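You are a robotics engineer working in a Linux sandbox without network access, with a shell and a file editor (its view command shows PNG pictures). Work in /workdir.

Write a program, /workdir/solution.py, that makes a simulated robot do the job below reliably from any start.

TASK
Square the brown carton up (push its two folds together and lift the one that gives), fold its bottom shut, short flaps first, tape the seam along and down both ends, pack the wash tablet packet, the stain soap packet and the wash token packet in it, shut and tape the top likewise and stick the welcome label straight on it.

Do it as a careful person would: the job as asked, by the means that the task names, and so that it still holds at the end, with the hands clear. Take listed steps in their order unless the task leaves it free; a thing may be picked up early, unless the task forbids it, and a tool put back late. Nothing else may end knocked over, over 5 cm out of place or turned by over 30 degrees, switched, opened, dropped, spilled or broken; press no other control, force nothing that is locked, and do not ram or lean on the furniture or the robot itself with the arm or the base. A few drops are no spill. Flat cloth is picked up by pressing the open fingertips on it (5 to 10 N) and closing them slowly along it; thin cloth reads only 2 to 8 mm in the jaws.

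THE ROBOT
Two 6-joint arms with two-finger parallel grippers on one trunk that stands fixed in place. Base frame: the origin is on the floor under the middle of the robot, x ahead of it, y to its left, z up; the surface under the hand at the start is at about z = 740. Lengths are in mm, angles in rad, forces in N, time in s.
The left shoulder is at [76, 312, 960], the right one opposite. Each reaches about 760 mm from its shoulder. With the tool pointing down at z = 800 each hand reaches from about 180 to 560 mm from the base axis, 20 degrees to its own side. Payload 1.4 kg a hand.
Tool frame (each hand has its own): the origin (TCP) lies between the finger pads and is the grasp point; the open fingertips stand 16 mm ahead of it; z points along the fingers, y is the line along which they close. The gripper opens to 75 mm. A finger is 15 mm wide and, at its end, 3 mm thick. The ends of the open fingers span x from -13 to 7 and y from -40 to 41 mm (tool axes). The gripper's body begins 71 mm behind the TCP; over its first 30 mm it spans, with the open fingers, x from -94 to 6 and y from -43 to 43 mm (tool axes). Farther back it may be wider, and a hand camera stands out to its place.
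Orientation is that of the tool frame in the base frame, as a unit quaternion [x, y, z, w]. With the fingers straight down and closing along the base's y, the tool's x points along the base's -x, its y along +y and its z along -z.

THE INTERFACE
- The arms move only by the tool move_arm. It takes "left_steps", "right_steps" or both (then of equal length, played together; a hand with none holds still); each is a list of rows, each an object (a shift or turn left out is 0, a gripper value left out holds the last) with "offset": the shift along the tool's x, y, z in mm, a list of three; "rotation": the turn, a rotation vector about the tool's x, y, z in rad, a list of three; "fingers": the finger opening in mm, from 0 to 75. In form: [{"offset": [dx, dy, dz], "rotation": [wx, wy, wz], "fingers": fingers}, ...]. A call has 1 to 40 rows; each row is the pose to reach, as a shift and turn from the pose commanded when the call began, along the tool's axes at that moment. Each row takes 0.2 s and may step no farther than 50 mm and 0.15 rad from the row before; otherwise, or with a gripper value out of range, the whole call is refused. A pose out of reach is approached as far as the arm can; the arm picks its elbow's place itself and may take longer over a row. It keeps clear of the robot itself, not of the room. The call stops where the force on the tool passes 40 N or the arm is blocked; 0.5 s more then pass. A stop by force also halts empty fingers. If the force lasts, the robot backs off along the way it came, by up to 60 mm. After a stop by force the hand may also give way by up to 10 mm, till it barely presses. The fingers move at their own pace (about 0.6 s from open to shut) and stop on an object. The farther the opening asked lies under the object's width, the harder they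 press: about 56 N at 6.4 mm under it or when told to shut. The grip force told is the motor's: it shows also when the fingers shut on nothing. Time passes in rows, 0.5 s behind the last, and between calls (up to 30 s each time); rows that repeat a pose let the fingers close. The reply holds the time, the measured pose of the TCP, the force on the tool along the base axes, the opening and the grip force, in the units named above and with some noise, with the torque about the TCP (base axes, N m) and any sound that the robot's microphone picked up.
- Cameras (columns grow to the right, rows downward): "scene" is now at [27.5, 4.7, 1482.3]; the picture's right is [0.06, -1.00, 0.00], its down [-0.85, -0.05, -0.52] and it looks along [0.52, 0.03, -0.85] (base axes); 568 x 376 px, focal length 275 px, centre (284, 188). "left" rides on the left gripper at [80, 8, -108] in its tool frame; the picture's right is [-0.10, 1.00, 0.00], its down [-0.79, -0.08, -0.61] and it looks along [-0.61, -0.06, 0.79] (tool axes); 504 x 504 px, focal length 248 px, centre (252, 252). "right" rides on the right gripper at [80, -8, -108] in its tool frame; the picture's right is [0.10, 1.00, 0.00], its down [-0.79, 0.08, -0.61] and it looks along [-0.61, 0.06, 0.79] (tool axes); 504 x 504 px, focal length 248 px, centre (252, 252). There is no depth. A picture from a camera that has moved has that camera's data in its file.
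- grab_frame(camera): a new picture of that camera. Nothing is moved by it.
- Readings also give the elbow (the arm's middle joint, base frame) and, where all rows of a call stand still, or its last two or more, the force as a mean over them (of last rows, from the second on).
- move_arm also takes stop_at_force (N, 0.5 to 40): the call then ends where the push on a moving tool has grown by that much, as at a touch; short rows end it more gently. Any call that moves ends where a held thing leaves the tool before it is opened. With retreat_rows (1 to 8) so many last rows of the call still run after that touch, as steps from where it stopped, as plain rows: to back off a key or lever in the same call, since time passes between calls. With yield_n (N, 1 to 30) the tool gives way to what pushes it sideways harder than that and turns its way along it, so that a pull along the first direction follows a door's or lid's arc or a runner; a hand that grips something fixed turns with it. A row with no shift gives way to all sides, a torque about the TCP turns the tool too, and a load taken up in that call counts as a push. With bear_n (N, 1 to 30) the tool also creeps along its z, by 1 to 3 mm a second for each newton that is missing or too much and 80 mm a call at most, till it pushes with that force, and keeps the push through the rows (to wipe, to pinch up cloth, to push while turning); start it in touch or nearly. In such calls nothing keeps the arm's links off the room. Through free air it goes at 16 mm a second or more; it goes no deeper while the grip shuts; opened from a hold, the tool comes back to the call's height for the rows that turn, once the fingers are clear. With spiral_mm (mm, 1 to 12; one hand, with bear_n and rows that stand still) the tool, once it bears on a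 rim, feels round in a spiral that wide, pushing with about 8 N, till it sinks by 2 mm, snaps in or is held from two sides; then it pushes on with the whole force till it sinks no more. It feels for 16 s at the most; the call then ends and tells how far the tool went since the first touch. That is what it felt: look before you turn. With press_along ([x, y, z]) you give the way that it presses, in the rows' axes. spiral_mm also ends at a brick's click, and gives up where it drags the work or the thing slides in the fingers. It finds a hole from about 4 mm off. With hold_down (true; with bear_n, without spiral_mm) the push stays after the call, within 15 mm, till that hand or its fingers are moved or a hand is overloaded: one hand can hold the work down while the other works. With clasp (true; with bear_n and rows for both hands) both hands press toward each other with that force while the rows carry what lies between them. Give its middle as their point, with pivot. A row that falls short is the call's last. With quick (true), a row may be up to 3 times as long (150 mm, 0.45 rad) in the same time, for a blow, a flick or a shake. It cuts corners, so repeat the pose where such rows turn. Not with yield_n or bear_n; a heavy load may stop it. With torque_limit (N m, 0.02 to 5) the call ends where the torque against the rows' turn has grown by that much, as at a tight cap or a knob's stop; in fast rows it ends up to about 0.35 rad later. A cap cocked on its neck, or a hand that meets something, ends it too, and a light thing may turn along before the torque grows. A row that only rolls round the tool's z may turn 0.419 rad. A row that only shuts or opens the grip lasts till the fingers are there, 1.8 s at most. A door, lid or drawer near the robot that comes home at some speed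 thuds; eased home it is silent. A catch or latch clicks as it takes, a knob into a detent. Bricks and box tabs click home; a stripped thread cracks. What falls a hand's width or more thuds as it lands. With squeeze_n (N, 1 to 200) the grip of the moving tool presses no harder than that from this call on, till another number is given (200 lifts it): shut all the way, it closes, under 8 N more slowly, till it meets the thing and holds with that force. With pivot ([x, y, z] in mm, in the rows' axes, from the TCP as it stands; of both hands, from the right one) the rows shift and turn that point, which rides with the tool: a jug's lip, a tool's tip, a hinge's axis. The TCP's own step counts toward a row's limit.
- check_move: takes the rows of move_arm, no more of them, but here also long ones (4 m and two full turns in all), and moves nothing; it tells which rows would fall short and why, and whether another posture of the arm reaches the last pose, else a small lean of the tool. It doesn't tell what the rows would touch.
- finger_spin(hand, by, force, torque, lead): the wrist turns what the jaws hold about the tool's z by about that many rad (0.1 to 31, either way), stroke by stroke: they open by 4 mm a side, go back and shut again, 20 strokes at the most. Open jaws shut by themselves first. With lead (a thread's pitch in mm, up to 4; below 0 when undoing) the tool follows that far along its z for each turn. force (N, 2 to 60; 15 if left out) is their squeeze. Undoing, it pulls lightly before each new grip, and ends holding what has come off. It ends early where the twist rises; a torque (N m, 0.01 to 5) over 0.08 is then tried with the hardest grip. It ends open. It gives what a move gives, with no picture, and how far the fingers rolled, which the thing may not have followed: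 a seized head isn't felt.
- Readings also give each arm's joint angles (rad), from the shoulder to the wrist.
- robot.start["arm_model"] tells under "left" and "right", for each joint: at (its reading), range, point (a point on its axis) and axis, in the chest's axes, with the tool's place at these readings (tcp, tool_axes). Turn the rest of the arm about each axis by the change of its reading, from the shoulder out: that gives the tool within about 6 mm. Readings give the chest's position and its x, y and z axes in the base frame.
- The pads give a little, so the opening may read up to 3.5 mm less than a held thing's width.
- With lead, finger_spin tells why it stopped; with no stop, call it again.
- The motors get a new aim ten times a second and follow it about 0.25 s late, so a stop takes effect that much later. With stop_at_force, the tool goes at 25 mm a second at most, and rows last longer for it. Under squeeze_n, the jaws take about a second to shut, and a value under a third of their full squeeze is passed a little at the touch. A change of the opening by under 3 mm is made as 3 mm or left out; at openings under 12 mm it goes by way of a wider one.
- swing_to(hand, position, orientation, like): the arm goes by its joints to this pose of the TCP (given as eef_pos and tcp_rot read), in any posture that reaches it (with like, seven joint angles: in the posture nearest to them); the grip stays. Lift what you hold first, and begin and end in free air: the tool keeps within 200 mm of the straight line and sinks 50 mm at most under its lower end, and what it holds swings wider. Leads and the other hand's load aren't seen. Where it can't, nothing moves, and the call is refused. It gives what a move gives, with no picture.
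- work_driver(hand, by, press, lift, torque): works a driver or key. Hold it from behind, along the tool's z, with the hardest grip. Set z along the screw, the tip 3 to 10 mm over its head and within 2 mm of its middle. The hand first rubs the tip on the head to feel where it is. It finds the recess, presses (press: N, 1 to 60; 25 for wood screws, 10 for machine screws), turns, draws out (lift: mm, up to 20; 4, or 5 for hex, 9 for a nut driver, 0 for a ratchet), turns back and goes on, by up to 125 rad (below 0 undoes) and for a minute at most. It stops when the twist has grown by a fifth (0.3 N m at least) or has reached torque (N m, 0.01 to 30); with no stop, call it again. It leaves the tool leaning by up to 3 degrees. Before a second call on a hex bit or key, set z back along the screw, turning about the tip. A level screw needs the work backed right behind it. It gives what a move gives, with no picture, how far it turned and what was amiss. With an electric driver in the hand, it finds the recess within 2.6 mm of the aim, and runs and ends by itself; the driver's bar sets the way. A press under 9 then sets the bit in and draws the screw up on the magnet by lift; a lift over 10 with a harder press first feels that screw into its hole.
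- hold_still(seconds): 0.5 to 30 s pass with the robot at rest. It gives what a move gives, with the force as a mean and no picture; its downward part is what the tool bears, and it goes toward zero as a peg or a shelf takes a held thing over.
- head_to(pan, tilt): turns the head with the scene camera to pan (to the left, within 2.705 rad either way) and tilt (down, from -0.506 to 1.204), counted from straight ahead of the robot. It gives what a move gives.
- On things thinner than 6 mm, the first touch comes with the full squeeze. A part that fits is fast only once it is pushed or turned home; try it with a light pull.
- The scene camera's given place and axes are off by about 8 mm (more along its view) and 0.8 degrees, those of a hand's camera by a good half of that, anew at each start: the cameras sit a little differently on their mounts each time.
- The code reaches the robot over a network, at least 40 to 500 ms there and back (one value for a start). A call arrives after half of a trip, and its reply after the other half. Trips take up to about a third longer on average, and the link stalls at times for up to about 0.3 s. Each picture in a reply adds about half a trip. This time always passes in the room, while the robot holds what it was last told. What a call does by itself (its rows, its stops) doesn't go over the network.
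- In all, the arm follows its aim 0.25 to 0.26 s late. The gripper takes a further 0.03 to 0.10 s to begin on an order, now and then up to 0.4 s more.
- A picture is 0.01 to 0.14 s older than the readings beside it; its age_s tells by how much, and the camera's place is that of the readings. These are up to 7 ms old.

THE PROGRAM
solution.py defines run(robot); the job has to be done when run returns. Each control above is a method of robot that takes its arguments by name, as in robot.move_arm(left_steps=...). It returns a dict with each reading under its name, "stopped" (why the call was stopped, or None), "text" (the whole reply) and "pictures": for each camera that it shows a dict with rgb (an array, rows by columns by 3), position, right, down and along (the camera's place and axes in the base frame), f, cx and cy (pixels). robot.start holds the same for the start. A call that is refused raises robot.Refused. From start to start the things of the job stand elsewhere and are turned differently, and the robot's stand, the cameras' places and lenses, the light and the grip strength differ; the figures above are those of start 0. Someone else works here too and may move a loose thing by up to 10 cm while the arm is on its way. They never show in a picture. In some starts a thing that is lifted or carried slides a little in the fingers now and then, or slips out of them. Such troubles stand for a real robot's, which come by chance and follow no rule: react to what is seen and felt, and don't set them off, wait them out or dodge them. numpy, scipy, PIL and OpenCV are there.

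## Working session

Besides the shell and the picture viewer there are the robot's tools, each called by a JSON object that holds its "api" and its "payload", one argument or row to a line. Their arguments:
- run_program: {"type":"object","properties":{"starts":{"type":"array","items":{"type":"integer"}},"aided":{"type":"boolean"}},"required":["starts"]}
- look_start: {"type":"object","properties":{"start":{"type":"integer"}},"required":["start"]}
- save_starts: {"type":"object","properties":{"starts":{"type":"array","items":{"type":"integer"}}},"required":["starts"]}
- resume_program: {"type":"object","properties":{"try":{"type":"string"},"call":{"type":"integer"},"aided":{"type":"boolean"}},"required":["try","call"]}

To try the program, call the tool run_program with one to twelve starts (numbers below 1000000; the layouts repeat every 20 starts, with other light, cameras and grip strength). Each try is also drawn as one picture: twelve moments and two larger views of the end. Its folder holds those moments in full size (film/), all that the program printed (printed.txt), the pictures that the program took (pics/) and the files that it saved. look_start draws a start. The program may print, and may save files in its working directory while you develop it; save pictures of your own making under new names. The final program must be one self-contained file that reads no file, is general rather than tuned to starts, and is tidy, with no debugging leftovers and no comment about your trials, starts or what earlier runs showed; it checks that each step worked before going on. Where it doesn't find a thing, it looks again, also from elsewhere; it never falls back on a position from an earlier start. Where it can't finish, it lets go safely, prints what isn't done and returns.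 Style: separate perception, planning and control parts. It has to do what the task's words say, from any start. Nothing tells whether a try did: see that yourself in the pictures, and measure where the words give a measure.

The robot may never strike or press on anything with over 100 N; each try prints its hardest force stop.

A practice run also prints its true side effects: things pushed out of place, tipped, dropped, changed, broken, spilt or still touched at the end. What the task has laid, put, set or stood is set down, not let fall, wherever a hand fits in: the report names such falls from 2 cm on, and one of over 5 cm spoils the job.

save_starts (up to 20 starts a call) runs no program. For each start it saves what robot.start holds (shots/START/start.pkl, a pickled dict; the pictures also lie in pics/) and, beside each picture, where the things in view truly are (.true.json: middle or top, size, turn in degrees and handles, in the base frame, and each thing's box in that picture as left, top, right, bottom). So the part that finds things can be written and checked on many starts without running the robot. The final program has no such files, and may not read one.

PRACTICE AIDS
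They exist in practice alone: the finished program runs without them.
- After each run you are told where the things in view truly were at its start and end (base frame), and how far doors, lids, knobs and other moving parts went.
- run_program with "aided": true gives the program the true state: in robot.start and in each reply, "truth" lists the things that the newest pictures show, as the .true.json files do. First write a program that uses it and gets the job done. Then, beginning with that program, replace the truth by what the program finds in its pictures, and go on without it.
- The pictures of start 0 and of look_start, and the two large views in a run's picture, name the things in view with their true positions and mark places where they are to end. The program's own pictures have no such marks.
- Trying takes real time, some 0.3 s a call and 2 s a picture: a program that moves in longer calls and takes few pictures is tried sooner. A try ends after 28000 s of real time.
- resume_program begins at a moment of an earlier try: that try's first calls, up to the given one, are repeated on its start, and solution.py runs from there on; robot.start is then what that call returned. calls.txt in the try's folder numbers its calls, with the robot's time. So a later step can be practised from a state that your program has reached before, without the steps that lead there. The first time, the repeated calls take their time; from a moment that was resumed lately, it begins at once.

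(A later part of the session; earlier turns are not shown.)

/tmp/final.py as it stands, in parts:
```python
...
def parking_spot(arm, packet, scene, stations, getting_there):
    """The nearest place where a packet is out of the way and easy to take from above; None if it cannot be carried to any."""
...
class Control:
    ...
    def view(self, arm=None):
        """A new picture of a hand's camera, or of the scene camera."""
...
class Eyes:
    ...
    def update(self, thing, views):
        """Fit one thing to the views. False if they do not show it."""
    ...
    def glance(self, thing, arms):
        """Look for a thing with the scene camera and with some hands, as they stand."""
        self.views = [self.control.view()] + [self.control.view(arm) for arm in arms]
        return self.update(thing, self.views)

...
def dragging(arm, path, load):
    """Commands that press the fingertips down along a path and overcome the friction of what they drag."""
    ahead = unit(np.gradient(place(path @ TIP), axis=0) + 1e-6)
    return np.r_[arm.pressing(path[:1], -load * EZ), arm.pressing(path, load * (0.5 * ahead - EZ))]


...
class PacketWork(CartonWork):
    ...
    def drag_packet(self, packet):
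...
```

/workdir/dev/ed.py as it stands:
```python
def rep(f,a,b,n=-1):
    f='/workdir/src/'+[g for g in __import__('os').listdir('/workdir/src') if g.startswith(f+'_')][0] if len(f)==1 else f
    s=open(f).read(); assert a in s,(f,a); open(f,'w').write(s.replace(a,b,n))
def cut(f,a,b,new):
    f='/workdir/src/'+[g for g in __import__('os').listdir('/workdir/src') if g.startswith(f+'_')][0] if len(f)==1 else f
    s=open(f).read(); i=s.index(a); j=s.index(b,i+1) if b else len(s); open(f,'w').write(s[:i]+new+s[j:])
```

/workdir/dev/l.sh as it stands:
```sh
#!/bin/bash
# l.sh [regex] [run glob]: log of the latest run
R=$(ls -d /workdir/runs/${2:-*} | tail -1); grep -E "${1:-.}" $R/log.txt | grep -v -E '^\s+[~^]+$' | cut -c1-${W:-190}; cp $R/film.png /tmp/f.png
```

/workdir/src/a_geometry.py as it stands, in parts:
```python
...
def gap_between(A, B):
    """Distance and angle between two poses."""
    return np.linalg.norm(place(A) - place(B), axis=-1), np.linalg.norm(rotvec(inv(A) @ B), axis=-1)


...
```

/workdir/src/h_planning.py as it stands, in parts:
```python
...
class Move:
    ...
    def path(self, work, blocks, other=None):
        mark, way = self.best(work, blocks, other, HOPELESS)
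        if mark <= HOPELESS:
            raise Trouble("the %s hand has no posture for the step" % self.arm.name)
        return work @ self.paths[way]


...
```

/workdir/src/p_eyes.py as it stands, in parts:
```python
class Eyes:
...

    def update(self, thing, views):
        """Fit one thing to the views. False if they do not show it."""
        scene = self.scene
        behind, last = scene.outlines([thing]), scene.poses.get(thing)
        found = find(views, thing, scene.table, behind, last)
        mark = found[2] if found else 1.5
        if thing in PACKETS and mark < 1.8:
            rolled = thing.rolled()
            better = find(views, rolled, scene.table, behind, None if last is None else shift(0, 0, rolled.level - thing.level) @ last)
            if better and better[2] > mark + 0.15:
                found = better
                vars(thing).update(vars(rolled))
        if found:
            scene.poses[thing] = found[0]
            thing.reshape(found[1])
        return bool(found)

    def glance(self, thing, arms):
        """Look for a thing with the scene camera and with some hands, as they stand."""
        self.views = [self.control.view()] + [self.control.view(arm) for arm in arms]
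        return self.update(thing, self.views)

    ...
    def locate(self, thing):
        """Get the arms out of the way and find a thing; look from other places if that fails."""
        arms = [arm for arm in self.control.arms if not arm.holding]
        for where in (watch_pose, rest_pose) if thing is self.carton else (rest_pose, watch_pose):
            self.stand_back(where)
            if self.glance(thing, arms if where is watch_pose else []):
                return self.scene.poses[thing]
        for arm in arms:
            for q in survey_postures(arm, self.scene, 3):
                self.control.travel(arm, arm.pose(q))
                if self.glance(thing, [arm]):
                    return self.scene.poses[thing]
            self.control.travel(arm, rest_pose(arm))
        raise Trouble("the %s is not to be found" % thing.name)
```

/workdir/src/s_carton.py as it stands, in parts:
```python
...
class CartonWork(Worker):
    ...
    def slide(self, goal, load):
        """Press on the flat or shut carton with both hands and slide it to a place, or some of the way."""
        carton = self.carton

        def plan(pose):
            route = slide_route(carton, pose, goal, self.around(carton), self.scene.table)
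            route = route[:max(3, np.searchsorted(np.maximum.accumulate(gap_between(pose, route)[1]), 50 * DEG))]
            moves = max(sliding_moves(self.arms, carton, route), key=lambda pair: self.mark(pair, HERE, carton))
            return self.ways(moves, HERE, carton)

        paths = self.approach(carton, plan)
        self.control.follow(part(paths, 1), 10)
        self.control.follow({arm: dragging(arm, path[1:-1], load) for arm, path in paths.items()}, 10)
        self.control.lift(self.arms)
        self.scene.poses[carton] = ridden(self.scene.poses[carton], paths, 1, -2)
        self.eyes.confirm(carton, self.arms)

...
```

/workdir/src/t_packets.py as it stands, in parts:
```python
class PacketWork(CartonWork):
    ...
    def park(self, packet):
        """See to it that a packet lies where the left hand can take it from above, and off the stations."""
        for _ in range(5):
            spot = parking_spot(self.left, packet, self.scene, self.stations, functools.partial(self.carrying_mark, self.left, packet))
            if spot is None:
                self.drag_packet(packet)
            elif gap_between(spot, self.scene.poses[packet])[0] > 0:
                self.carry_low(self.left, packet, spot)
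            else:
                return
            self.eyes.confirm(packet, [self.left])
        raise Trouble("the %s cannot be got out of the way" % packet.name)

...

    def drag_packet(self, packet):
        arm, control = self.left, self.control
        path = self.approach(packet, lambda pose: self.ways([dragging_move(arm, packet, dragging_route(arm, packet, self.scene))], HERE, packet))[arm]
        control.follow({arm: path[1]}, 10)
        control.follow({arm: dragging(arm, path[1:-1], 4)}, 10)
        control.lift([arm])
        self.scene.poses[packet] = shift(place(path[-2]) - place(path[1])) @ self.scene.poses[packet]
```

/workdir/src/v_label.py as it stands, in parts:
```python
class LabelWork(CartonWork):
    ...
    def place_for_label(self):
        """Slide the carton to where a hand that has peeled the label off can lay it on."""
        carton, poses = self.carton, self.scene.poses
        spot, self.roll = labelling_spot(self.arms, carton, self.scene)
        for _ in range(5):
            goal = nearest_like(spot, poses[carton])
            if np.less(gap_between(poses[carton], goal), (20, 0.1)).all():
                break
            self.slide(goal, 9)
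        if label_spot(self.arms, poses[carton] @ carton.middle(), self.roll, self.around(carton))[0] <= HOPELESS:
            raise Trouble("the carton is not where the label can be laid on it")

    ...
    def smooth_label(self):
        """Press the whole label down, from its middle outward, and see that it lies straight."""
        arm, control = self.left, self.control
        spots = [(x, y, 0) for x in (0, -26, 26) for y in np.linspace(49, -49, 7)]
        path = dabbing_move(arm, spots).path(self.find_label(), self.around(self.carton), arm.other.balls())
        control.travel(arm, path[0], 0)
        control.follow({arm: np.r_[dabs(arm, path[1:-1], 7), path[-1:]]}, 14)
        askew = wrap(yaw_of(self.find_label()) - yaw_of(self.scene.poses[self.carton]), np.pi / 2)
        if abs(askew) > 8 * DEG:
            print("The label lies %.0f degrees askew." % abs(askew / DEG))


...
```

```bash
cd /workdir; cat src/m_control.py
```

```text
# ======================================================================================================================
# Control
# ======================================================================================================================


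def in_rows(paths, step, spin):
    """Cut paths of equal length into rows no longer than a step and a spin."""
    gaps = [gap_between(path[:-1], path[1:]) for path in paths.values()]
    time = np.r_[0, np.cumsum(np.max([np.maximum(d / step, a / spin) for d, a in gaps], 0) + 1e-6)]
    long = np.flatnonzero(np.diff(time) > 1)
    corners = np.unique(np.r_[0, long, long + 1, len(time) - 1])
    ticks = np.concatenate([np.linspace(time[a], time[b], int(np.ceil(time[b] - time[a])) + 1)[1:]
                            for a, b in zip(corners, corners[1:])])
    at = np.interp(ticks, time, np.arange(len(time)))
    leg = np.minimum(at.astype(int), len(time) - 2)
    return {arm: blend(path[leg], path[leg + 1], at - leg) for arm, path in paths.items()}


class Control:
    """Moves the two arms and takes pictures. Poses are true ones; the robot is told them in its own terms."""

    def __init__(self, robot, scene):
        self.robot, self.scene = robot, scene
        self.left, self.right = self.arms = Arm("left"), Arm("right")
        self.left.other, self.right.other = self.right, self.left
        self.nominal = {arm: Arm(arm.name) for arm in self.arms}    # the arms as the robot believes them to be
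        self.scene_camera = None                                    # its true pose, once that is known
        self.excess = {}                                            # of brightness, for each hand's camera and for None
        self.unsure = set(self.arms)                                # arms whose command is known only roughly
        self.halted, self.sounds = None, []
        self.note(robot.start)
        self.told = {arm: self.read_joints(arm) for arm in self.arms}       # the postures last commanded
        for arm, nominal in self.nominal.items():
            arm.camera = nominal.camera = inv(nominal.pose(self.told[arm])) @ told_pose(robot.start["pictures"][arm.name])

    def note(self, reply):
        self.reply = reply
        self.sounds += [str(value) for key, value in reply.items() if "heard" in key or "sound" in key]
        for arm in self.arms:
            arm.q, arm.width = self.read_joints(arm), reply[arm.name + "_width"]

    def read_joints(self, arm):
        T = shift(self.reply[arm.name + "_eef_pos"])
        T[:3, :3] = Rotation.from_quat(self.reply[arm.name + "_tcp_rot"]).as_matrix()
        return self.nominal[arm].joints(T)

    def meant(self, arm):
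        """The posture that the last command should give in free air."""
        return self.told[arm] - arm.sag(self.told[arm])

    def aim(self, arm):
        return arm.pose(self.meant(arm))

    def view(self, arm=None):
        """A new picture of a hand's camera, or of the scene camera."""
        name = arm.name if arm else "scene"
        picture = self.robot.grab_frame(camera=name)["pictures"][name]
        pose = told_pose(picture) if self.scene_camera is None else self.scene_camera
        if arm:
            arm.q = self.nominal[arm].joints(told_pose(picture) @ inv(self.nominal[arm].camera))
            pose = arm.pose() @ arm.camera
        return View(picture, pose, np.concatenate([a.hiding() for a in self.arms]), self.excess.get(arm, 0.0))

    def play(self, rows, fingers=None, **options):
        """Send rows of poses ({arm: poses}, of equal length). Returns how many were done before any halt.

        `fingers` gives for an arm an opening, or a first and a last one.
        """
        postures = {arm: arm.joints(poses) for arm, poses in rows.items()}
        postures = {arm: within_limits(q + arm.sag(q)) for arm, q in postures.items()}
        count = len(next(iter(rows.values())))
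        for first in range(0, count, 40):
            steps = {}
            for arm, q in postures.items():
                relative = inv(self.nominal[arm].pose(self.told[arm])) @ self.nominal[arm].pose(q[first:first + 40])
                steps[arm.name + "_steps"] = [dict(offset=p.tolist(), rotation=w.tolist())
                                              for p, w in zip(place(relative), rotvec(relative))]
                if fingers and arm in fingers:
                    ramp = np.linspace(*np.broadcast_to(fingers[arm], 2), count + 1)[1 + first:]
                    for row, opening in zip(steps[arm.name + "_steps"], ramp):
                        row["fingers"] = float(min(opening, OPEN))
            strain = {arm: self.told[arm] - arm.q for arm in rows}
            try:
                self.note(self.robot.move_arm(**steps, **options))
            except self.robot.Refused as refusal:
                raise Trouble("a move was refused: %s" % refusal) from None
            self.halted = self.reply["stopped"] or next(("%s: %s" % item for item in self.reply.items() if "out of reach" in item[0]), None)
            if self.reply["stopped"]:
                self.told.update({arm: arm.q for arm in rows})
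            elif self.halted:
                self.told.update({arm: arm.q + strain[arm] for arm in rows})
                self.unsure |= set(rows)
            if self.halted:
                return first + int(re.findall(r"row (\d+)", self.halted + " row 1")[0]) - 1
            self.told.update({arm: q[first:first + 40][-1] for arm, q in postures.items()})
        return count

    def follow(self, paths, step=20.0, spin=0.1, fingers=None, **options):
        """Go straight from pose to pose ({arm: pose or poses}), the hands in step with each other."""
        for _ in range(8):
            rows = in_rows({arm: np.r_[self.aim(arm)[None], np.reshape(path, (-1, 4, 4))] for arm, path in paths.items()}, step, spin)
            done = self.play(rows, fingers, **options)
            if not self.halted or "stop_at_force" in options:
                return
            if "left the tool" not in self.halted or any(arm.holding for arm in paths):
                break
            paths = {arm: poses[done:] for arm, poses in rows.items()}      # empty fingers that brush card can seem to lose it
            fingers = fingers and {arm: np.ravel(opening)[-1] for arm, opening in fingers.items()}
        raise Trouble("a move ended early: " + self.halted)

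    def grip(self, arms, opening, **options):
        """Open or shut the jaws, and again if the robot halts them on the way."""
        for _ in range(3):
            self.play({arm: self.aim(arm)[None] for arm in arms}, dict.fromkeys(arms, opening), **options)
            if "left the tool" not in (self.halted or ""):
                break

    def lift(self, arms, by=50.0):
        """Stop pressing and go straight up."""
        self.follow({arm: shift(0, 0, np.array([6, by])) @ arm.pose() for arm in arms}, 12)

    def ease_off(self, arm, fingers=None):
        """Stop pressing and draw a hand back a little, as far as that can be done."""
        back = shift(0, 0, 20) @ arm.pose() @ shift(0, 0, -25)
        self.play(in_rows({arm: np.array([self.aim(arm), arm.pose()])}, 10, 0.1), fingers)
        self.play(in_rows({arm: np.array([self.aim(arm), back])}, 10, 0.1))

    def restate(self, arm):
        """Tell a hand in free air its pose outright, if a call that fell short has left its command in doubt."""
        if arm in self.unsure:
            q = within_limits(self.told[arm], 0.05)
            self.told[arm], T = q, self.nominal[arm].pose(q)
            with contextlib.suppress(self.robot.Refused):
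                self.note(self.robot.swing_to(hand=arm.name, position=place(T).tolist(), like=np.insert(q, 2, 0).tolist(),
                                              orientation=Rotation.from_matrix(T[:3, :3]).as_quat().tolist()))
                self.unsure.discard(arm)

    def travel(self, arm, goal, opening=None, without=(), step=40.0):
        """Bring a hand to a pose through free air, round whatever is in the way."""
        q = arm.joints(goal)
        if joint_margin(q) < -0.02:
            raise Trouble("a place is out of the %s hand's reach" % arm.name)
        hand = arm.hand_balls() if opening is None else np.r_[arm.hand_balls(max(opening, arm.width)), finger_balls(min(opening, arm.width))]
        for room in (22, 35, 50):
            self.restate(arm)
            way = route(arm, arm.q, q, hand, self.scene.blocks(without), arm.other.hiding(), room)
            postures = [np.linspace(a, b, int(np.abs(b - a).max() / 0.05) + 2)[1:] for a, b in zip(way, way[1:])]
            try:
                return self.follow({arm: arm.pose(np.concatenate(postures))}, step, 0.13 * step / 40, None if opening is None else {arm: opening})
            except Trouble:
                if room == 50 or "out of reach" not in (self.halted or ""):
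                    raise

    def corrected(self, arm, goal, gain=1.0):
        """The command that should bring a hand to a pose under the load that it bears now."""
        return arm.pose(within_limits(self.meant(arm) + gain * (arm.joints(goal) - arm.q)))

    def settle(self, goals, within=1.5):
        """Take up the sag and friction of the joints, so that the hands reach the given poses, unless they rest on something."""
        def miss(arm):
            return np.linalg.norm(place(goals[arm] @ TIP) - arm.tip())

        aims, hardly_less = {arm: self.aim(arm) for arm in goals}, {arm: max(8, 0.7 * miss(arm)) for arm in goals}
        for last in (False, False, True):
            if max(map(miss, goals)) < within:
                break
            resting = [arm for arm in goals if last and miss(arm) > hardly_less[arm]]
            self.follow({arm: aims[arm] if arm in resting else self.corrected(arm, T) for arm, T in goals.items()})


class Contact:
    """Leads a tool point from pose to pose while it bears on something, and learns what the stiffness model misses."""

    def __init__(self, arm, point=place(TIP)):
        self.arm, self.point = arm, point
        self.trim, self.goal, self.normal = np.zeros(6), None, None

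    def at(self):
        return carry(self.arm.pose(), self.point)

    def command(self, goal, force=np.zeros(3)):
        arm, q = self.arm, self.arm.joints(goal)
        self.goal, self.normal = goal, unit(force + 1e-9) * np.any(force)
        return arm.pose(q + arm.strain(q, force, self.point) + self.trim)

    def learn(self, gain=0.6):
        """Trim the next commands by what the last one has missed, except in the direction of the force."""
        along = self.normal * ((self.at() - carry(self.goal, self.point)) @ self.normal)
        self.trim = np.clip(self.trim + gain * (self.arm.joints(shift(along) @ self.goal) - self.arm.q), -0.12, 0.12)
```

```bash
cd /workdir; sed -n 35,100p src/u_tape.py; cd dev; W=170 ./l.sh "SEE|STEP|RAISE" 115_start77 | head -40
```

```text
        for _ in range(3):
            if np.less(gap_between(self.scene.poses[GUN], home), (15, 0.15)).all():
                return
            self.carry_low(self.right, GUN, home)
            self.eyes.confirm(GUN, [self.right])
        raise Trouble("the tape gun is not back in its place")

    def hold_flaps_down(self):
        """Press both long flaps flat with the left hand's fingers astride the seam."""
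        carton, control, arm = self.carton, self.control, self.left
        astride = taping_moves(self.arms)[1]
        path = self.approach(carton, lambda pose: self.ways([astride], facing_ahead(pose) @ carton.middle(), carton), OPEN)[arm]
        fingers = Contact(arm)
        control.settle({arm: path[0]}, 3)
        control.follow({arm: shift(0, 0, 35) @ path[1]}, 10)
        control.follow({arm: fingers.command(shift(0, 0, 15) @ path[1], -8 * EZ)}, 6, fingers={arm: (OPEN, 50)})
        for force in (12, 12, HOLDING_FORCE):
            fingers.learn()
            control.follow({arm: fingers.command(path[1], -force * EZ)}, 6)
        carton.expect(long=(89, 2))
        self.eyes.glance(carton, [arm])

    def shift_hold(self, move):
        """Take the left hand to another hold on the carton while the roller holds it."""
        control, left = self.control, self.left
        path = move.path(facing_ahead(self.scene.poses[self.carton]) @ self.carton.middle(), self.around(self.carton))
        control.lift([left], 40)
        control.travel(left, path[0], 0, step=25)
        control.follow({left: path[1]}, 10)
        control.follow({left: left.pressing(path[1], -move.push * EZ)}, 8)

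    def check_grip(self):
        """Allow for a little sliding of the gun in the fingers; after more, it has to be laid down and taken anew."""
        arm, meant = self.right, self.right.grip
        self.eyes.gauge_grip(arm)
        if gap_between(meant, arm.grip)[1] > 11 * DEG:
            if arm.margin(hovering(self.taken_from[GUN][-1] @ arm.grip[None], 70)).min() < 0.1:
                arm.grip = blend(meant, arm.grip, 0.3)
            raise Trouble("the tape gun has slid in the fingers")

    def lay_strip(self):
        """Lay one strip up the far end, along the seam and down the near end, and cut it. Returns whether it sounded right."""
        carton, control, (left, right) = self.carton, self.control, self.arms
        self.hold_flaps_down()
        lane = facing_ahead(self.scene.poses[carton]) @ carton.middle() @ LANE
        beside, behind = taping_moves(self.arms)[2:]
        control.travel(right, lane @ gun_in_lane(*STROKE[0]) @ right.grip, step=25)
        self.check_grip()
        stroke = Stroke(control, lane)
        for _ in range(2):
            stroke.roll(*STROKE[0])
        stroke.up_far_end()
        if not stroke.heard("rip"):
            raise Trouble("the tape does not stick")
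        self.shift_hold(beside)
        for along in np.linspace(-90, 106, 12):
            stroke.roll(*on_top(along), (0, -ROLLING_FORCE))
        self.shift_hold(behind)
        along_top = stroke.heard("rip")
        stroke.down_near_end()
        sound = stroke.heard("rip") > along_top and not stroke.heard("snap")
        stroke.cut()
        control.lift([left], 50)
        control.travel(left, rest_pose(left))
        return sound

==== STEP find the things #0
SEE #48 leaflet 1.92 [773 124   1]
SEE #48 label 1.94 [ 606 -177  -67] err [-1.3  0.3 -0.6]
SEE #48 tape gun 1.76 [ 598 -378  -19] err [ 2.7 -1.2  0. ]
SEE #48 carton 1.94 [449 122 -68] [2 0 0 0 0] err [ 1.2  0.8 -0.1] z746 W2 
SEE #48 wash tablet packet 1.98 [660 490  86] err [-0.9  0.7 -2.8]
SEE #48 stain soap packet 1.89 [717 378  91] err [-0.8 -0.5 -0.7]
SEE #48 wash token packet 1.99 [618 269 149] err [-0.8  0.8  0.6]
==== STEP make room #49
STEP park wash token packet
STEP carry_low left wash token packet 
SEE #52 wash token packet 1.88 [619 269 148] err [ 0.2  0.8 -0.4]
SEE #64 wash token packet 1.88 [498 402 149] err [-0.1  3.3 -0.3]
STEP park wash tablet packet
STEP drag_packet wash tablet packet
SEE #67 wash tablet packet 1.95 [664 491  89] err [ 3.4  1.9 -0.3]
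SEE #72 wash tablet packet 1.81 [547 470  90] err [1.2 4.9 0.5]
STEP carry_low left wash tablet packet 
SEE #75 wash tablet packet 1.48 [547 468  90] err [1.1 3.5 0. ]
SEE #85 wash tablet packet 1.81 [460 518  90] err [0.2 4.2 0.3]
STEP park stain soap packet
STEP drag_packet stain soap packet
SEE #88 stain soap packet 2.00 [721 378  92] err [ 3.  -0.3 -0.2]
SEE #93 stain soap packet 1.93 [710 377  92] err [ 0.9  1.7 -0.9]
STEP drag_packet stain soap packet
SEE #96 stain soap packet 1.82 [712 376  93] err [ 2.5  1.3 -0.4]
SEE #101 stain soap packet 1.73 [711 376  93] err [1.7 1.3 0.3]
STEP drag_packet stain soap packet
SEE #104 stain soap packet 1.98 [711 378  93] err [ 1.8  2.9 -0.4]
SEE #109 stain soap packet 1.91 [696 373  99] err [ 1.6  0.9 -0.1]
STEP drag_packet stain soap packet
SEE #112 stain soap packet 1.98 [697 373  99] err [2.9 0.8 0.4]
SEE #117 stain soap packet 2.00 [593 327 100] err [1.9 1.3 0.8]
STEP carry_low left stain soap packet 
SEE #120 stain soap packet 1.86 [591 329 100] err [0.5 3.1 0.9]
SEE #132 stain soap packet 1.81 [377 379 100] err [-0.2  2.9 -0. ]
RAISE the stain soap packet cannot be got out of the way park:2611 < clear_packets:2598 < make_room:2871 < step:3126 < attempt:2882 < run:3131 < <module>:74 < _run_code:8
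STEP recover
SEE #137 carton 1.95 [449 122 -68] [2 0 0 0 0] err [1.3 1.  0. ] z746 W2 
STEP park stain soap packet
```

```bash
cd /workdir; grep -n -A22 "^def dragging_route" src/*.py; grep -n -A14 "^def dragging_move" src/*.py; grep -n -A28 "^def parking_spot" src/*.py
```

```text
src/j_stations.py:118:def dragging_route(arm, packet, scene):
src/j_stations.py-119-    """The straight way along which a packet that cannot be gripped is best drawn to where it can, or at least nearer."""
src/j_stations.py-120-    now, others = scene.poses[packet], scene.blocks([packet, "table"])
src/j_stations.py-121-    dx, dy = (column[:, 0] for column in grid(np.arange(-150, 61, 15), np.arange(-150, 151, 15)))
src/j_stations.py-122-    spots = (shift(dx, dy, 0) @ now)[np.hypot(dx, dy) > 30]
src/j_stations.py-123-    spots = spots[inside(scene.table, place(spots)) > 50]
src/j_stations.py-124-    routes = np.array([blend(now, spot, np.linspace(0, 1, 7)) for spot in spots])
src/j_stations.py-125-    gaps = clearance(carry_balls(routes[:, 2:], Block(np.eye(4), packet.size).balls(30)), others).min(1)
src/j_stations.py-126-    tipping = np.abs(unit(place(spots) - place(now)) @ now[:3, 1]) * packet.size[2] / packet.size[1]
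src/j_stations.py-127-    cost = gap_between(now, spots)[0] / 300 + np.maximum(tipping - 0.6, 0) - crowding(gaps, 12)
src/j_stations.py-128-    mark, best = best_station(spots, cost, [carrying_move(arm, packet, HERE[None])], others)
src/j_stations.py-129-    return routes[best if mark > HOPELESS else np.argmin(cost + gap_between(arm.base, spots)[0] / 100)]
src/j_stations.py-130-
src/j_stations.py-131-
src/i_moves.py:80:def dragging_move(arm, packet, route):
src/i_moves.py-81-    """Press on a packet that is too far to grip, near its trailing edge so that it does not tip, and draw it along a route."""
src/i_moves.py-82-    back = unit(place(route[0]) - place(route[-1]))
src/i_moves.py-83-    edge = np.min((packet.size[:2] / 2 - 5) / (np.abs(back @ route[0][:3, :2]) + 1e-6))
src/i_moves.py-84-    hands, tilts = orientations(-EZ, 70 * DEG)
src/i_moves.py-85-    spots = shift(place(route) + np.array([edge, edge / 2, 0])[:, None, None, None] * back + packet.size[2] / 2 * EZ)
src/i_moves.py-86-    return Move(arm, hovering(spots @ hands[:, None] @ inv(TIP), 40, 40), tilts / 2 + [[0], [0.8], [1.1]], room=8)
src/i_moves.py-87-
src/i_moves.py-88-
src/i_moves.py-89-def sliding_moves(arms, carton, route):
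src/i_moves.py-90-    """Both hands press on the flat or shut carton, far apart, and slide it along a route; one pair of moves for each pair of spots."""
src/i_moves.py-91-    if carton.flat():
src/i_moves.py-92-        places, rim, height = [(150, 0), (140, 85), (140, -85), (0, 100), (70, 100), (-70, 100)], (165, 108), 10
src/i_moves.py-93-    else:
src/i_moves.py-94-        places, rim, height = [(90, 55), (90, -55), (45, 58), (-45, 58)], (100, 65), ON_BOTTOM + LONG_HINGE + 2
src/j_stations.py:102:def parking_spot(arm, packet, scene, stations, getting_there):
src/j_stations.py-103-    """The nearest place where a packet is out of the way and easy to take from above; None if it cannot be carried to any."""
src/j_stations.py-104-    now = scene.poses[packet]
src/j_stations.py-105-    x, y, yaw = (column[:, 0] for column in grid(np.arange(200, 560, 20), np.arange(140, 600, 20), np.arange(-75, 91, 15)))
src/j_stations.py-106-    spots = flat_pose(x, y, packet.level, yaw_of(now) + yaw * DEG)
src/j_stations.py-107-    spots = np.r_[now[None], spots[inside(scene.table, place(spots)) > 65]]
src/j_stations.py-108-    hull, others = Block(np.eye(4), packet.size).balls(50), scene.blocks([packet, "table"])
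src/j_stations.py-109-    gaps = clearance(carry_balls(spots, hull), others, stations.taken)
src/j_stations.py-110-    distance, angle = gap_between(now, spots)
src/j_stations.py-111-    cost = -crowding(gaps, 35) + 0.45 * (distance > 0) + distance / 700 + angle / 5
src/j_stations.py-112-    moves = [picking_move(arm, packet), carrying_move(arm, packet, HERE[None]).also_at(now, others)]
src/j_stations.py-113-    carton = bounds(Carton("on bottom", 90)).grown(15).carried(stations.crosswise["on bottom"])
src/j_stations.py-114-    mark, best = best_station(spots, cost, moves, others + [carton], getting_there)
src/j_stations.py-115-    return spots[best] if mark > HOPELESS else None
src/j_stations.py-116-
src/j_stations.py-117-
src/j_stations.py-118-def dragging_route(arm, packet, scene):
src/j_stations.py-119-    """The straight way along which a packet that cannot be gripped is best drawn to where it can, or at least nearer."""
src/j_stations.py-120-    now, others = scene.poses[packet], scene.blocks([packet, "table"])
src/j_stations.py-121-    dx, dy = (column[:, 0] for column in grid(np.arange(-150, 61, 15), np.arange(-150, 151, 15)))
src/j_stations.py-122-    spots = (shift(dx, dy, 0) @ now)[np.hypot(dx, dy) > 30]
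src/j_stations.py-123-    spots = spots[inside(scene.table, place(spots)) > 50]
src/j_stations.py-124-    routes = np.array([blend(now, spot, np.linspace(0, 1, 7)) for spot in spots])
src/j_stations.py-125-    gaps = clearance(carry_balls(routes[:, 2:], Block(np.eye(4), packet.size).balls(30)), others).min(1)
src/j_stations.py-126-    tipping = np.abs(unit(place(spots) - place(now)) @ now[:3, 1]) * packet.size[2] / packet.size[1]
src/j_stations.py-127-    cost = gap_between(now, spots)[0] / 300 + np.maximum(tipping - 0.6, 0) - crowding(gaps, 12)
src/j_stations.py-128-    mark, best = best_station(spots, cost, [carrying_move(arm, packet, HERE[None])], others)
src/j_stations.py-129-    return routes[best if mark > HOPELESS else np.argmin(cost + gap_between(arm.base, spots)[0] / 100)]
src/j_stations.py-130-
```

```bash
cd /workdir/dev; W=170 ./l.sh "." 115_start77 | sed -n '/STEP park stain soap/,/STEP carry_low left stain/p' | grep -v "box \[" | head -50; grep -h "soap" ../runs/115_start77/printed.txt | head -5; grep -n "SOAP" ../src/c_things.py
```

```text
STEP park stain soap packet
STEP drag_packet stain soap packet
   #86 t162 l [737 383 810] lag [-1  1  0] F [-4 -1  1] w 0.0 m0.33
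SEE #88 stain soap packet 2.00 [721 378  92] err [ 3.  -0.3 -0.2]
   #89 t165 l [741 383 774] lag [0 1 4] F [-2  0  1] w 0.0 m0.32
   #90 t171 l [586 349 742] lag [19  3 16] F [3 0 1] w 0.0 m0.55
   #91 t173 l [584 349 788] lag [-2  0 -4] F [ 1  0 -1] w 0.0 m0.55
SEE #93 stain soap packet 1.93 [710 377  92] err [ 0.9  1.7 -0.9]
STEP drag_packet stain soap packet
   #94 t176 l [729 380 814] lag [-1  1  4] F [-2 -1  1] w 0.0 m0.31
SEE #96 stain soap packet 1.82 [712 376  93] err [ 2.5  1.3 -0.4]
   #97 t179 l [732 380 776] lag [1 2 6] F [ 0 -1  0] w 0.0 m0.30
   #98 t185 l [592 360 744] lag [20  2 16] F [3 1 1] w 0.0 m0.71
   #99 t187 l [590 361 789] lag [-2  0 -5] F [ 0 -1 -1] w 0.0 m0.71
SEE #101 stain soap packet 1.73 [711 376  93] err [1.7 1.3 0.3]
STEP drag_packet stain soap packet
   #102 t190 l [730 378 815] lag [ 0 -1  5] F [-8 -1  0] w 0.0 m0.36
SEE #104 stain soap packet 1.98 [711 378  93] err [ 1.8  2.9 -0.4]
   #105 t193 l [731 380 774] lag [0 0 4] F [-3 -1  1] w 0.0 m0.36
   #106 t199 l [592 363 742] lag [20  2 16] F [3 0 1] w 0.0 m0.50
   #107 t201 l [589 362 785] lag [-2 -1 -6] F [ 0  0 -1] w 0.0 m0.50
SEE #109 stain soap packet 1.91 [696 373  99] err [ 1.6  0.9 -0.1]
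STEP drag_packet stain soap packet
   #110 t204 l [717 382 813] lag [2 1 3] F [5 0 0] w 0.0 m0.32
SEE #112 stain soap packet 1.98 [697 373  99] err [2.9 0.8 0.4]
   #113 t207 l [716 382 772] lag [0 1 2] F [-3 -2  0] w 0.0 m0.32
   #114 t212 l [611 335 769] lag [38  6 39] F [3 1 5] w 0.0 m0.54
   #115 t214 l [610 337 814] lag [-2  2 -5] F [ 0  0 -1] w 0.0 m0.54
SEE #117 stain soap packet 2.00 [593 327 100] err [1.9 1.3 0.8]
STEP carry_low left stain soap packet 
STEP park stain soap packet
STEP park wash tablet packet
STEP park wash token packet
CK 2-make 139
   cpu 23
==== STEP square the carton up #139
STEP slide_flat
STEP slide  
   #141 t265 l [474 285 801] lag [0 2 1] F [ 1 -1  0] w 27.6 m0.56
   #142 t268 r [420 -40 800] lag [-3  0  0] F [1 1 0] w 0.0 m0.41
SEE #145 carton 1.88 [446 123 -68] [2 0 0 0 0] err [-1.4  2.2 -0.3] z746 W2 
   #146 t272 l [475 284 754] lag [2 0 4] F [0 0 1] w 0.0 m0.59
   #146 t272 r [421 -38 753] lag [1 0 3] F [-2 -2  1] w 0.0 m0.44
   #147 t279 l [480  89 749] lag [ 9  7 14] F [-3  4  5] w 0.0 m0.42
   #147 t279 r [ 305 -187  749] lag [12 17  7] F [2 4 7] w 0.0 m0.77
   #148 t281 l [479  91 793] lag [-1  2 -5] F [ 0  0 -1] w 0.0 m0.39
   #148 t281 r [ 304 -187  796] lag [-1  0 -3] F [ 0  1 -1] w 0.0 m0.82
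SEE #151 carton 1.85 [394 -49 -92] [2 0 0 0 0] err [-1.8  0.6 -0.4] z747 W2 
CK slide_flat 152
STEP lift_fold
Trouble (make room): the stain soap packet cannot be got out of the way.
129:TABLETS, SOAP, TOKENS = PACKETS = [Packet("wash tablet packet", "blue", (88, 54, 36)), Packet("stain soap packet", "green", (84, 50, 30)),
```

```bash
cd /workdir/dev; python3 - <<'E'
from ed import *
rep('t','''        for _ in range(5):
            spot = parking_spot(''','''        for load in (4, 6, 8, 9, 9, 9, 9, 9):       # in case it has to be dragged, and the fingertips slip on it
            spot = parking_spot(''')
rep('t','self.drag_packet(packet)','self.drag_packet(packet, load)')
rep('t','def drag_packet(self, packet):','def drag_packet(self, packet, load):')
rep('t','dragging(arm, path[1:-1], 4)','dragging(arm, path[1:-1], load)')
rep('v','path[-1:]]}, 14)','path[-1:]]}, 11)')
rep('p','''    def update(self, thing, views):
        """Fit one thing to the views. False if they do not show it."""''','''    def update(self, thing, views, within=np.inf):
        """Fit one thing to the views. False if they do not show it within some distance of where it was last."""''')
rep('p','''        mark = found[2] if found else 1.5
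''','''        if found and last is not None and gap_between(last, found[0])[0] > within:
            return False
        mark = found[2] if found else 1.5
''')
rep('p','''    def glance(self, thing, arms):
        """Look for a thing with the scene camera and with some hands, as they stand."""
        self.views = [self.control.view()] + [self.control.view(arm) for arm in arms]
        return self.update(thing, self.views)''','''    def glance(self, thing, arms, within=150.0):
        """Look for a thing with the scene camera and with some hands, as they stand."""
        self.views = [self.control.view()] + [self.control.view(arm) for arm in arms]
        return self.update(thing, self.views, within)''')
rep('p','if self.glance(thing, arms if where is watch_pose else []):','if self.glance(thing, arms if where is watch_pose else [], np.inf):')
rep('p','if self.glance(thing, [arm]):','if self.glance(thing, [arm], np.inf):')
E
cat ../src/s_carton.py
```

```text
BENT = 35 * DEG        # a long flap that leans in this far can be pressed flat from above


class CartonWork(Worker):
    """Squaring, turning and folding the carton."""
    fold_height = 5.8       # over the table: the fingertip has to meet the fold's edge, neither under nor over it

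    def slide(self, goal, load):
        """Press on the flat or shut carton with both hands and slide it to a place, or some of the way."""
        carton = self.carton

        def plan(pose):
            route = slide_route(carton, pose, goal, self.around(carton), self.scene.table)
            route = route[:max(3, np.searchsorted(np.maximum.accumulate(gap_between(pose, route)[1]), 50 * DEG))]
            moves = max(sliding_moves(self.arms, carton, route), key=lambda pair: self.mark(pair, HERE, carton))
            return self.ways(moves, HERE, carton)

        paths = self.approach(carton, plan)
        self.control.follow(part(paths, 1), 10)
        self.control.follow({arm: dragging(arm, path[1:-1], load) for arm, path in paths.items()}, 10)
        self.control.lift(self.arms)
        self.scene.poses[carton] = ridden(self.scene.poses[carton], paths, 1, -2)
        self.eyes.confirm(carton, self.arms)

    def slide_flat(self):
        """Slide the flat carton to where both hands can get at its folds."""
        carton, goal = self.carton, self.stations.flat
        for _ in range(6):
            pose = self.scene.poses[carton]
            if np.less(gap_between(pose, goal), (45, 0.2)).all() and self.mark(squaring_moves(self.arms), pose, carton) > 0:
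                return
            self.slide(goal, 6)

    def square_up(self):
        """Open the flat carton into a tube."""
        for _ in range(7):
            if self.carton.flat():
                self.slide_flat()
            if self.carton.shape[0] >= 58 * DEG:
                return
            self.lift_fold()
            self.eyes.tell_stance(flat_or_open)
        raise Trouble("the carton does not open")

    def lift_fold(self):
        """Push the two folds together, lift the one that gives, and take it far enough over that the tube stays open."""
        carton, control, (left, right) = self.carton, self.control, self.arms
        corner = carton.shape[0]
        paths = self.approach(carton, lambda pose: self.ways(squaring_moves(self.arms, corner), pose, carton))
        pose, angles, lifting = self.scene.poses[carton], squaring_angles(corner), Contact(right)
        outward, hinge = pose[:3, 0], carry(pose, [(LONG - SHORT * np.cos(corner)) / 2, 0, 0])
        control.follow(part(paths, 1), 10)
        control.follow({arm: arm.pressing(path[1], -3 * EZ) for arm, path in paths.items()}, 6)
        bar = shift(0, 0, left.tip()[2] - TABLE) @ paths[left][3]
        arc = shift(0, 0, right.tip()[2] - TABLE + self.fold_height - 3) @ paths[right][3:]
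        barring = shift(14 * -outward + 3 * EZ) @ bar, shift(3 * EZ) @ bar, *[left.pressing(bar, -3 * EZ)] * 3
        for held, gap in zip(barring, (14, 10, 6, 2, -5)):
            control.follow({left: held, right: lifting.command(shift(gap * outward) @ arc[0])}, 6)
            lifting.learn(0.8 * (gap > 0))

        def push(k, force, rise=0.0, step=8.0):
            slope = min(angles[k], 90 * DEG) / 2.5
            inward = -np.cos(slope) * outward - np.sin(slope) * EZ
            control.follow({left: left.pressing(bar, 0.7 * force * outward - 4 * EZ),
                            right: lifting.command(shift(0, 0, rise) @ arc[k], force * inward)}, step)
            lifting.learn(0.6 if angles[k] < 40 * DEG else 0.2)

        def overshot():
            return np.hypot((right.tip() - hinge) @ outward, right.tip()[2] - TABLE) < SHORT - 16

        def start_opening():
            """Lift the fold of the flat carton under a hard push; the folds come nearer to each other only if it opens.

            Returns by how much higher the fingertip should meet the fold if it does not.
            """
            for force in (3, 6, 9):
                push(0, force)
            if overshot():
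                return -2.5
            shut = self.span()
            for force, rise in ((12, 4), (13, 12), (14, 22)):
                push(0, force, rise)
            for force in (14, 20):
                push(1, force)
                push(2, 9)
                if self.span() < shut - 3:
                    return -1.5 * overshot()
            return 2.0

        higher = start_opening() if carton.flat() else 0.0
        if higher:
            push(0, 6, 4)
            push(0, 0, 4)
            self.fold_height = np.clip(self.fold_height + higher, 1, 11)
        else:
            for k in range(3 if carton.flat() else 0, len(angles)):
                push(k, np.interp(angles[k], np.array([30, 45, 60]) * DEG, [9, 5, 4]))
            for k in np.flatnonzero(angles > 70 * DEG)[-2::-1]:
                push(k, 0, step=12)
            carton.expect(corner=(75, 10))
        control.follow({arm: shift(-arm.side * 35 * outward + 25 * EZ) @ arm.pose() for arm in self.arms}, 10)
        self.scene.poses[carton] = pose @ shift(SHORT / 2 * (np.cos(carton.shape[0]) - np.cos(corner)), 0, 0)

    def clasping(self, start, goal, spin=0.0):
        """Each hand's mark and move for taking the carton from start to goal."""
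        clasp = Clasp(self.carton, start, goal, spin)
        kinds = [clasp.holding_move] if spin else [clasp.holding_move, clasp.shoving_move]
        marked = [[(self.mark([move], HERE, self.carton), move) for move in (kind(arm) for kind in kinds)] for arm in self.arms]
        return zip(*(max(options, key=lambda option: option[0]) for options in marked))

    def clasp(self, goal, spin=0.0):
        """Take the carton between both hands to a place, spinning it about the line between them."""
        carton, control, openings = self.carton, self.control, {}

        def plan(pose):
            _, moves = self.clasping(pose, goal, spin)
            openings.update({move.arm: move.opening for move in moves})
            return self.ways(moves, HERE, carton)

        def pressed(arm, which, force):
            tips = [place(paths[hand][which] @ TIP) for hand in (arm, arm.other)]
            return arm.pressing(paths[arm][which], force * unit(tips[1] - tips[0]) + EZ)

        def squeezing(which):
            return {arm: pressed(arm, which, squeeze) for arm in self.arms}

        paths = self.approach(carton, plan, openings)
        give = max(gap_between(pressed(arm, np.s_[:], 9), path)[0].max() for arm, path in paths.items())
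        squeeze = 9 if spin else 9 * min(1, 45 / give)      # the robot halts an arm that trails its command too far
        control.follow(part(paths, 1), 15)
        control.settle(part(paths, 1), 3)
        control.follow(part(paths, 2), 8)
        control.follow(squeezing(2), 4)
        span = self.span()
        for some in np.array_split(np.arange(3, len(paths[self.left]) - 3), 1 + int(spin)):
            control.follow(squeezing(some), 12, 0.08)
            if self.span() < span - 18:     # the fingertips have slipped off the walls
                control.follow({arm: shift(0, 0, np.array([0, 40])) @ shift(0, arm.side * 30, 0) @ path[some[-1]] for arm, path in paths.items()}, 10)
                return
        control.follow(squeezing(-3), 5)
        control.follow(part(paths, np.s_[-3:-1]), 6)
        control.follow(part(paths, -1), 15)
        self.scene.poses[carton] = goal

    def shift_shut(self, goal):
        """Take the shut carton to a place, or as far toward it as the hands can turn it at once."""
        carton, pose = self.carton, self.scene.poses[self.carton]
        stages = blend(pose, nearest_like(goal, pose), np.array([1, 0.7, 0.5, 0.3]))
        marks = np.array([sorted(next(self.clasping(pose, stage))) for stage in stages])
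        best = np.minimum(marks, [0.0, 0.3]).sum(1).argmax()        # one hand with a good hold is enough
        if marks[best, 0] > HOPELESS:
            self.clasp(stages[best])
            self.eyes.confirm(carton, self.arms)

    def stand_up(self):
        """Tip the open tube so that its bottom flaps point up."""
        if self.carton.stance == "lying":
            self.square_up()
            self.tip_up()
        self.eyes.tell_stance(open_tube)
        if self.carton.stance == "lying":
            raise Trouble("the carton did not stand up")

    def tip_up(self):
        """Lift the lying tube by its near upper flap, over its far edge, until it stands."""
        carton, control, station = self.carton, self.control, self.stations.crosswise["on flaps"]

        def move(pose, arm, goal):
            return tipping_move(arm, carton, tipped(carton, facing_right(pose), goal))

        def mark(way):
            return self.mark([move(self.scene.poses[carton], *way)], HERE, carton) - gap_between(way[1], station)[0] / 300

        goals = shift(np.linspace(0, -min(station[0, 3] - 315, inside(self.scene.table, place(station)) - 50), 3), 0, 0) @ station
        arm, goal = max(itertools.product(self.arms, goals), key=mark)
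        path = self.approach(carton, lambda pose: self.ways([move(pose, arm, goal)], HERE, carton), 44)[arm]
        level = np.flatnonzero(gap_between(path[0], path)[1] < 0.1)[-1]
        control.settle({arm: path[0]})
        control.follow({arm: path[1]}, 10)
        control.settle({arm: path[1]})
        control.grip([arm], 20)
        control.follow({arm: path[2:level + 1]}, 8)
        control.grip([arm], 0, squeeze_n=200)
        carton.stance, carton.shape[0], self.scene.poses[carton] = "on flaps", np.pi - carton.shape[0], goal
        control.follow({arm: path[level:-1]}, 10, 0.06)
        control.grip([arm], 50)
        control.follow({arm: path[-1]})

    def turn_over(self):
        """Stand the carton on its taped bottom; if it slips in the hands, it may come to rest on an end wall first."""
        carton, station = self.carton, self.stations.flipping

        def ease(pose):
            return min(next(self.clasping(pose, nearest_like(station, pose), spin)))

        for _ in range(4):
            self.eyes.tell_stance(half_shut)
            if carton.stance == "on bottom":
                return
            spin = np.pi if carton.stance == "on flaps" else np.pi / 2
            for slack in (0.1, 0.3, 0.6, 1.0):
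                if ease(self.scene.poses[carton]) > ease(station) - slack:
                    break
                self.shift_shut(station)
            self.clasp(nearest_like(station, self.scene.poses[carton]), spin)
        raise Trouble("the carton does not turn over")

    def turn_by_flap(self, goal):
        """Take the carton to a place by one of its upright long flaps."""
        carton, control = self.carton, self.control

        def plan(pose):
            route = slide_route(carton, pose, nearest_like(goal, pose), self.around(carton), self.scene.table)
            moves = [flap_carrying_move(arm, carton, route) for arm in self.arms]
            return self.ways([max(moves, key=lambda move: self.mark([move], HERE, carton))], HERE, carton)

        (arm, path), = self.approach(carton, plan, 50).items()
        control.follow({arm: path[1]}, 12)
        control.settle({arm: path[1]})
        control.grip([arm], 0, squeeze_n=200)
        control.follow({arm: shift(0, 0, 3) @ path[1:-1]}, 12, 0.08)
        control.settle({arm: path[-2]})
        control.grip([arm], 50)
        control.follow({arm: path[-1]})
        self.scene.poses[carton] = path[-2] @ inv(path[1]) @ self.scene.poses[carton]
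        self.eyes.locate(carton)

    def bring(self, goal, moves, facing):
        """See to it that the standing carton is near a station and that some moves can be done on it."""
        carton = self.carton
        for _ in range(4):
            pose = self.scene.poses[carton]
            distance, angle = gap_between(pose, nearest_like(goal, pose))
            if distance < 40 and angle < 0.15 and (self.mark(moves, facing(pose) @ carton.middle(), carton)
                                                   > self.mark(moves, goal @ carton.middle(), carton) - 0.25):
                return
            if carton.shape[[1, 3]].max() < 20 * DEG:
                self.turn_by_flap(goal)
            else:
                self.shift_shut(goal)

    def crosswise(self):
        self.bring(self.stations.crosswise[self.carton.stance], crosswise_moves(self.arms, self.carton.stance), facing_right)

    def true_up(self):
        """Make the standing tube square, so that its short flaps fit between the long walls."""
        carton, control = self.carton, self.control

        def plan(pose):
            route = blend(facing_right(pose), self.stations.crosswise[carton.stance], np.linspace(0, 1, 4))
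            return self.ways(truing_moves(self.arms, route, np.linspace(carton.shape[0], past_square, 4)), HERE, carton)

        for _ in range(4):
            skew = np.pi / 2 - carton.shape[0]
            if abs(skew) < 5.5 * DEG:
                return
            past_square = np.pi / 2 + np.clip(skew, -10 * DEG, 10 * DEG)
            paths = self.approach(carton, plan, 50)
            control.follow(part(paths, 1), 12)
            control.settle(part(paths, 1))
            control.grip(self.arms, 0, squeeze_n=200)
            control.follow(part(paths, np.s_[2:-1]), 10, 0.08)
            control.settle(part(paths, -2), 2.5)
            control.grip(self.arms, 50)
            control.follow(part(paths, -1))
            self.scene.poses[carton] = nearest_like(self.stations.crosswise[carton.stance], self.scene.poses[carton])
            carton.expect(corner=(90, 8))
            self.eyes.locate(carton)

    def lengthwise(self):
        self.bring(self.stations.lengthwise[self.carton.stance], closing_moves(self.arms), facing_ahead)

    def fold_shut(self):
        """Fold the upper flaps in, the short ones first; each of them only if it still stands."""
        carton = self.carton
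        if carton.shape[[2, 4]].min() < 45 * DEG:
            self.crosswise()
            if carton.stance == "on flaps":
                self.true_up()
            self.fold_short_flaps()
        for arm in self.arms:
            self.lengthwise()
            if carton.shape[self.long_flap(arm)] < BENT:
                self.fold_long_flap(arm)

    def long_flap(self, arm):
        """The number in the carton's shape of the long flap on a hand's side."""
        return 1 if arm.side * self.scene.poses[self.carton][0, 0] > 0 else 3

    def fold_short_flaps(self):
        """Fold both short flaps in and pinch them against their walls, so that they spring back no higher than level."""
        carton, control = self.carton, self.control
        paths = self.approach(carton, lambda pose: self.ways(short_flap_moves(self.arms), facing_right(pose) @ carton.middle(), carton), 60)
        left_way = facing_right(self.scene.poses[carton])[:3, 0] * -1

        def deep(inset, up=0.0):
            return {arm: shift(arm.side * (18 - inset) * left_way + up * EZ) @ path[-1] for arm, path in paths.items()}

        control.follow(part(paths, 1), 10)
        control.settle(part(paths, 1), 3)
        control.follow(part(paths, np.s_[2:]), 6)
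        control.follow(deep(10, -6), 2, fingers=dict.fromkeys(self.arms, (60, 40)), squeeze_n=15)
        control.follow(deep(3, -10), 2, fingers=dict.fromkeys(self.arms, (40, 30)))
        for opening in (18, 11, 32):
            control.grip(self.arms, opening)
        control.follow(deep(15), 4, fingers=dict.fromkeys(self.arms, (32, 55)), squeeze_n=200)
        control.follow(deep(15, 70), 8)
        control.follow(deep(15, 125), 15)
        carton.expect(corner=(89, 3), long=(0, 4), short=(90, 12))
        self.eyes.locate(carton)
        if not short_flaps_in(self.eyes.views[0], facing_right(self.scene.poses[carton]) @ carton.middle()):
            carton.expect(short=(0, 20))
            raise Trouble("a short flap has not stayed down")

    def fold_long_flap(self, arm):
        """Bend the long flap on a hand's side deep in; it springs back about half way."""
        carton, control = self.carton, self.control
        paths = self.approach(carton, lambda pose: self.ways(long_flap_moves(arm), facing_ahead(pose) @ carton.middle(), carton))
        push, back, work = paths[arm], paths[arm.other], facing_ahead(self.scene.poses[carton]) @ carton.middle()
        outward, hinge = arm.side * work[:3, 1], carry(work, [0, arm.side * (SHORT + BOARD) / 2, LONG_HINGE])
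        control.follow({arm: push[1], arm.other: blend(back[0], back[1], 0.9)}, 10)
        control.settle({arm: push[1], arm.other: back[1]}, 3)
        force, backing = 2.5, 1.0
        for _ in range(30):     # each hand pushes only square to the card, so that it does not slide on it
            inward, up = (hinge - arm.tip()) @ outward, (arm.tip() - hinge)[2]
            angle = np.arctan2(inward, up) + 12 * DEG
            if angle > 99 * DEG or force > 11:
                break
            way, along = -np.cos(angle) * outward - np.sin(angle) * EZ, np.cos(angle) * EZ - np.sin(angle) * outward
            tip = hinge + np.clip(np.hypot(inward, up), np.interp(angle, [55 * DEG, 95 * DEG], [53, 44]), 55) * along
            hand = moved_to(blend(push[1], push[-1], np.clip(angle / (90 * DEG), 0, 1)), tip) @ inv(TIP)
            control.follow({arm: arm.pressing(hand, force * way),
                            arm.other: arm.other.pressing(back[1], (backing + 1.2 * force * np.cos(angle)) * outward - EZ)}, 7)
            force = max(force + 0.13 * (tip - arm.tip()) @ way, 0)
            backing += 0.1 * (place(back[1] @ TIP) - arm.other.tip()) @ outward
        control.follow({arm: shift(0, 0, 4) @ arm.pose(), arm.other: back[0]}, 8)
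        control.follow({arm: [shift(y * outward + z * EZ) @ push[-1] for y, z in ((3, 25), (21, 55), (48, 85))]}, 10)
        flap = self.long_flap(arm)
        carton.shape[flap], carton.doubt[flap] = 48 * DEG, 10 * DEG
        self.eyes.confirm(carton, self.arms)
        if self.gauge_long_flap(arm) < BENT:
            raise Trouble("a long flap has not stayed bent")

    def gauge_long_flap(self, arm):
        """Note how far the latest pictures show the long flap on a hand's side to be folded."""
        carton, flap = self.carton, self.long_flap(arm)
        carton.shape[flap] = long_flap_fold(self.eyes.views, carton, self.scene.poses[carton], flap, self.scene.outlines([carton]))
        return carton.shape[flap]


def ridden(pose, paths, first, last):
    """Where a thing gets to that lies under the fingertips of both hands while they go along their paths."""
    def line(k):
        a, b = (place(path[k] @ TIP) for path in paths.values())
        return frame((a + b) / 2, EZ, b - a)
    return line(last) @ inv(line(first)) @ pose
```

```bash
cd /workdir; for n in 120 125 130 140 150; do echo $n $(cat src/[a-y]_*.py | awk -v n=$n 'length>n' | wc -l); done; cat src/[a-y]_*.py | awk 'length>120' | grep -c '"""'; cat src/[a-y]_*.py | awk 'length>120' | grep -c '  # '; cat src/a_geometry.py | head -60
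```

```text
120 131
125 87
130 45
140 17
150 1
30
4
"""Make up a flat carton, pack three packets in it, tape it shut and label it.

The file has four parts: models (geometry, arms, things), perception, planning and control, and the job itself.
Lengths are in mm, forces in N; poses are 4 x 4 matrices in the base frame unless said otherwise.
"""
import contextlib
import copy
import functools
import itertools
import re

import cv2
import numpy as np
from scipy import ndimage
from scipy.spatial import ConvexHull, KDTree
from scipy.spatial.transform import Rotation

# ======================================================================================================================
# Models: geometry
# ======================================================================================================================

EX, EY, EZ = np.eye(3)
DEG = np.pi / 180
HERE = np.eye(4)


class Trouble(Exception):
    """A step could not be done."""


def unit(v):
    v = np.asarray(v, float)
    return v / np.linalg.norm(v, axis=-1, keepdims=True)


def wrap(angle, period=2 * np.pi):
    return (angle + period / 2) % period - period / 2


def shift(x, y=None, z=None):
    """Pose that only shifts; takes one vector (or an array of them) or three numbers."""
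    p = np.asarray(x, float) if y is None else np.stack(np.broadcast_arrays(x, y, z), -1)
    T = np.tile(np.eye(4), p.shape[:-1] + (1, 1))
    T[..., :3, 3] = p
    return T


def turn(axis, angle):
    """Pose that only turns, about an axis through the origin; the angle may be an array."""
    v = np.asarray(axis, float) * np.asarray(angle, float)[..., None]
    T = np.tile(np.eye(4), v.shape[:-1] + (1, 1))
    T[..., :3, :3] = Rotation.from_rotvec(v.reshape(-1, 3)).as_matrix().reshape(v.shape + (3,))
    return T


def frame(origin, z, x):
    """Pose with its z along z and its x as near to x as it can be."""
    z = unit(z)
    x = unit(x - z * np.sum(x * z, -1, keepdims=True))
    origin, x, z = np.broadcast_arrays(np.asarray(origin, float), x, z)
```

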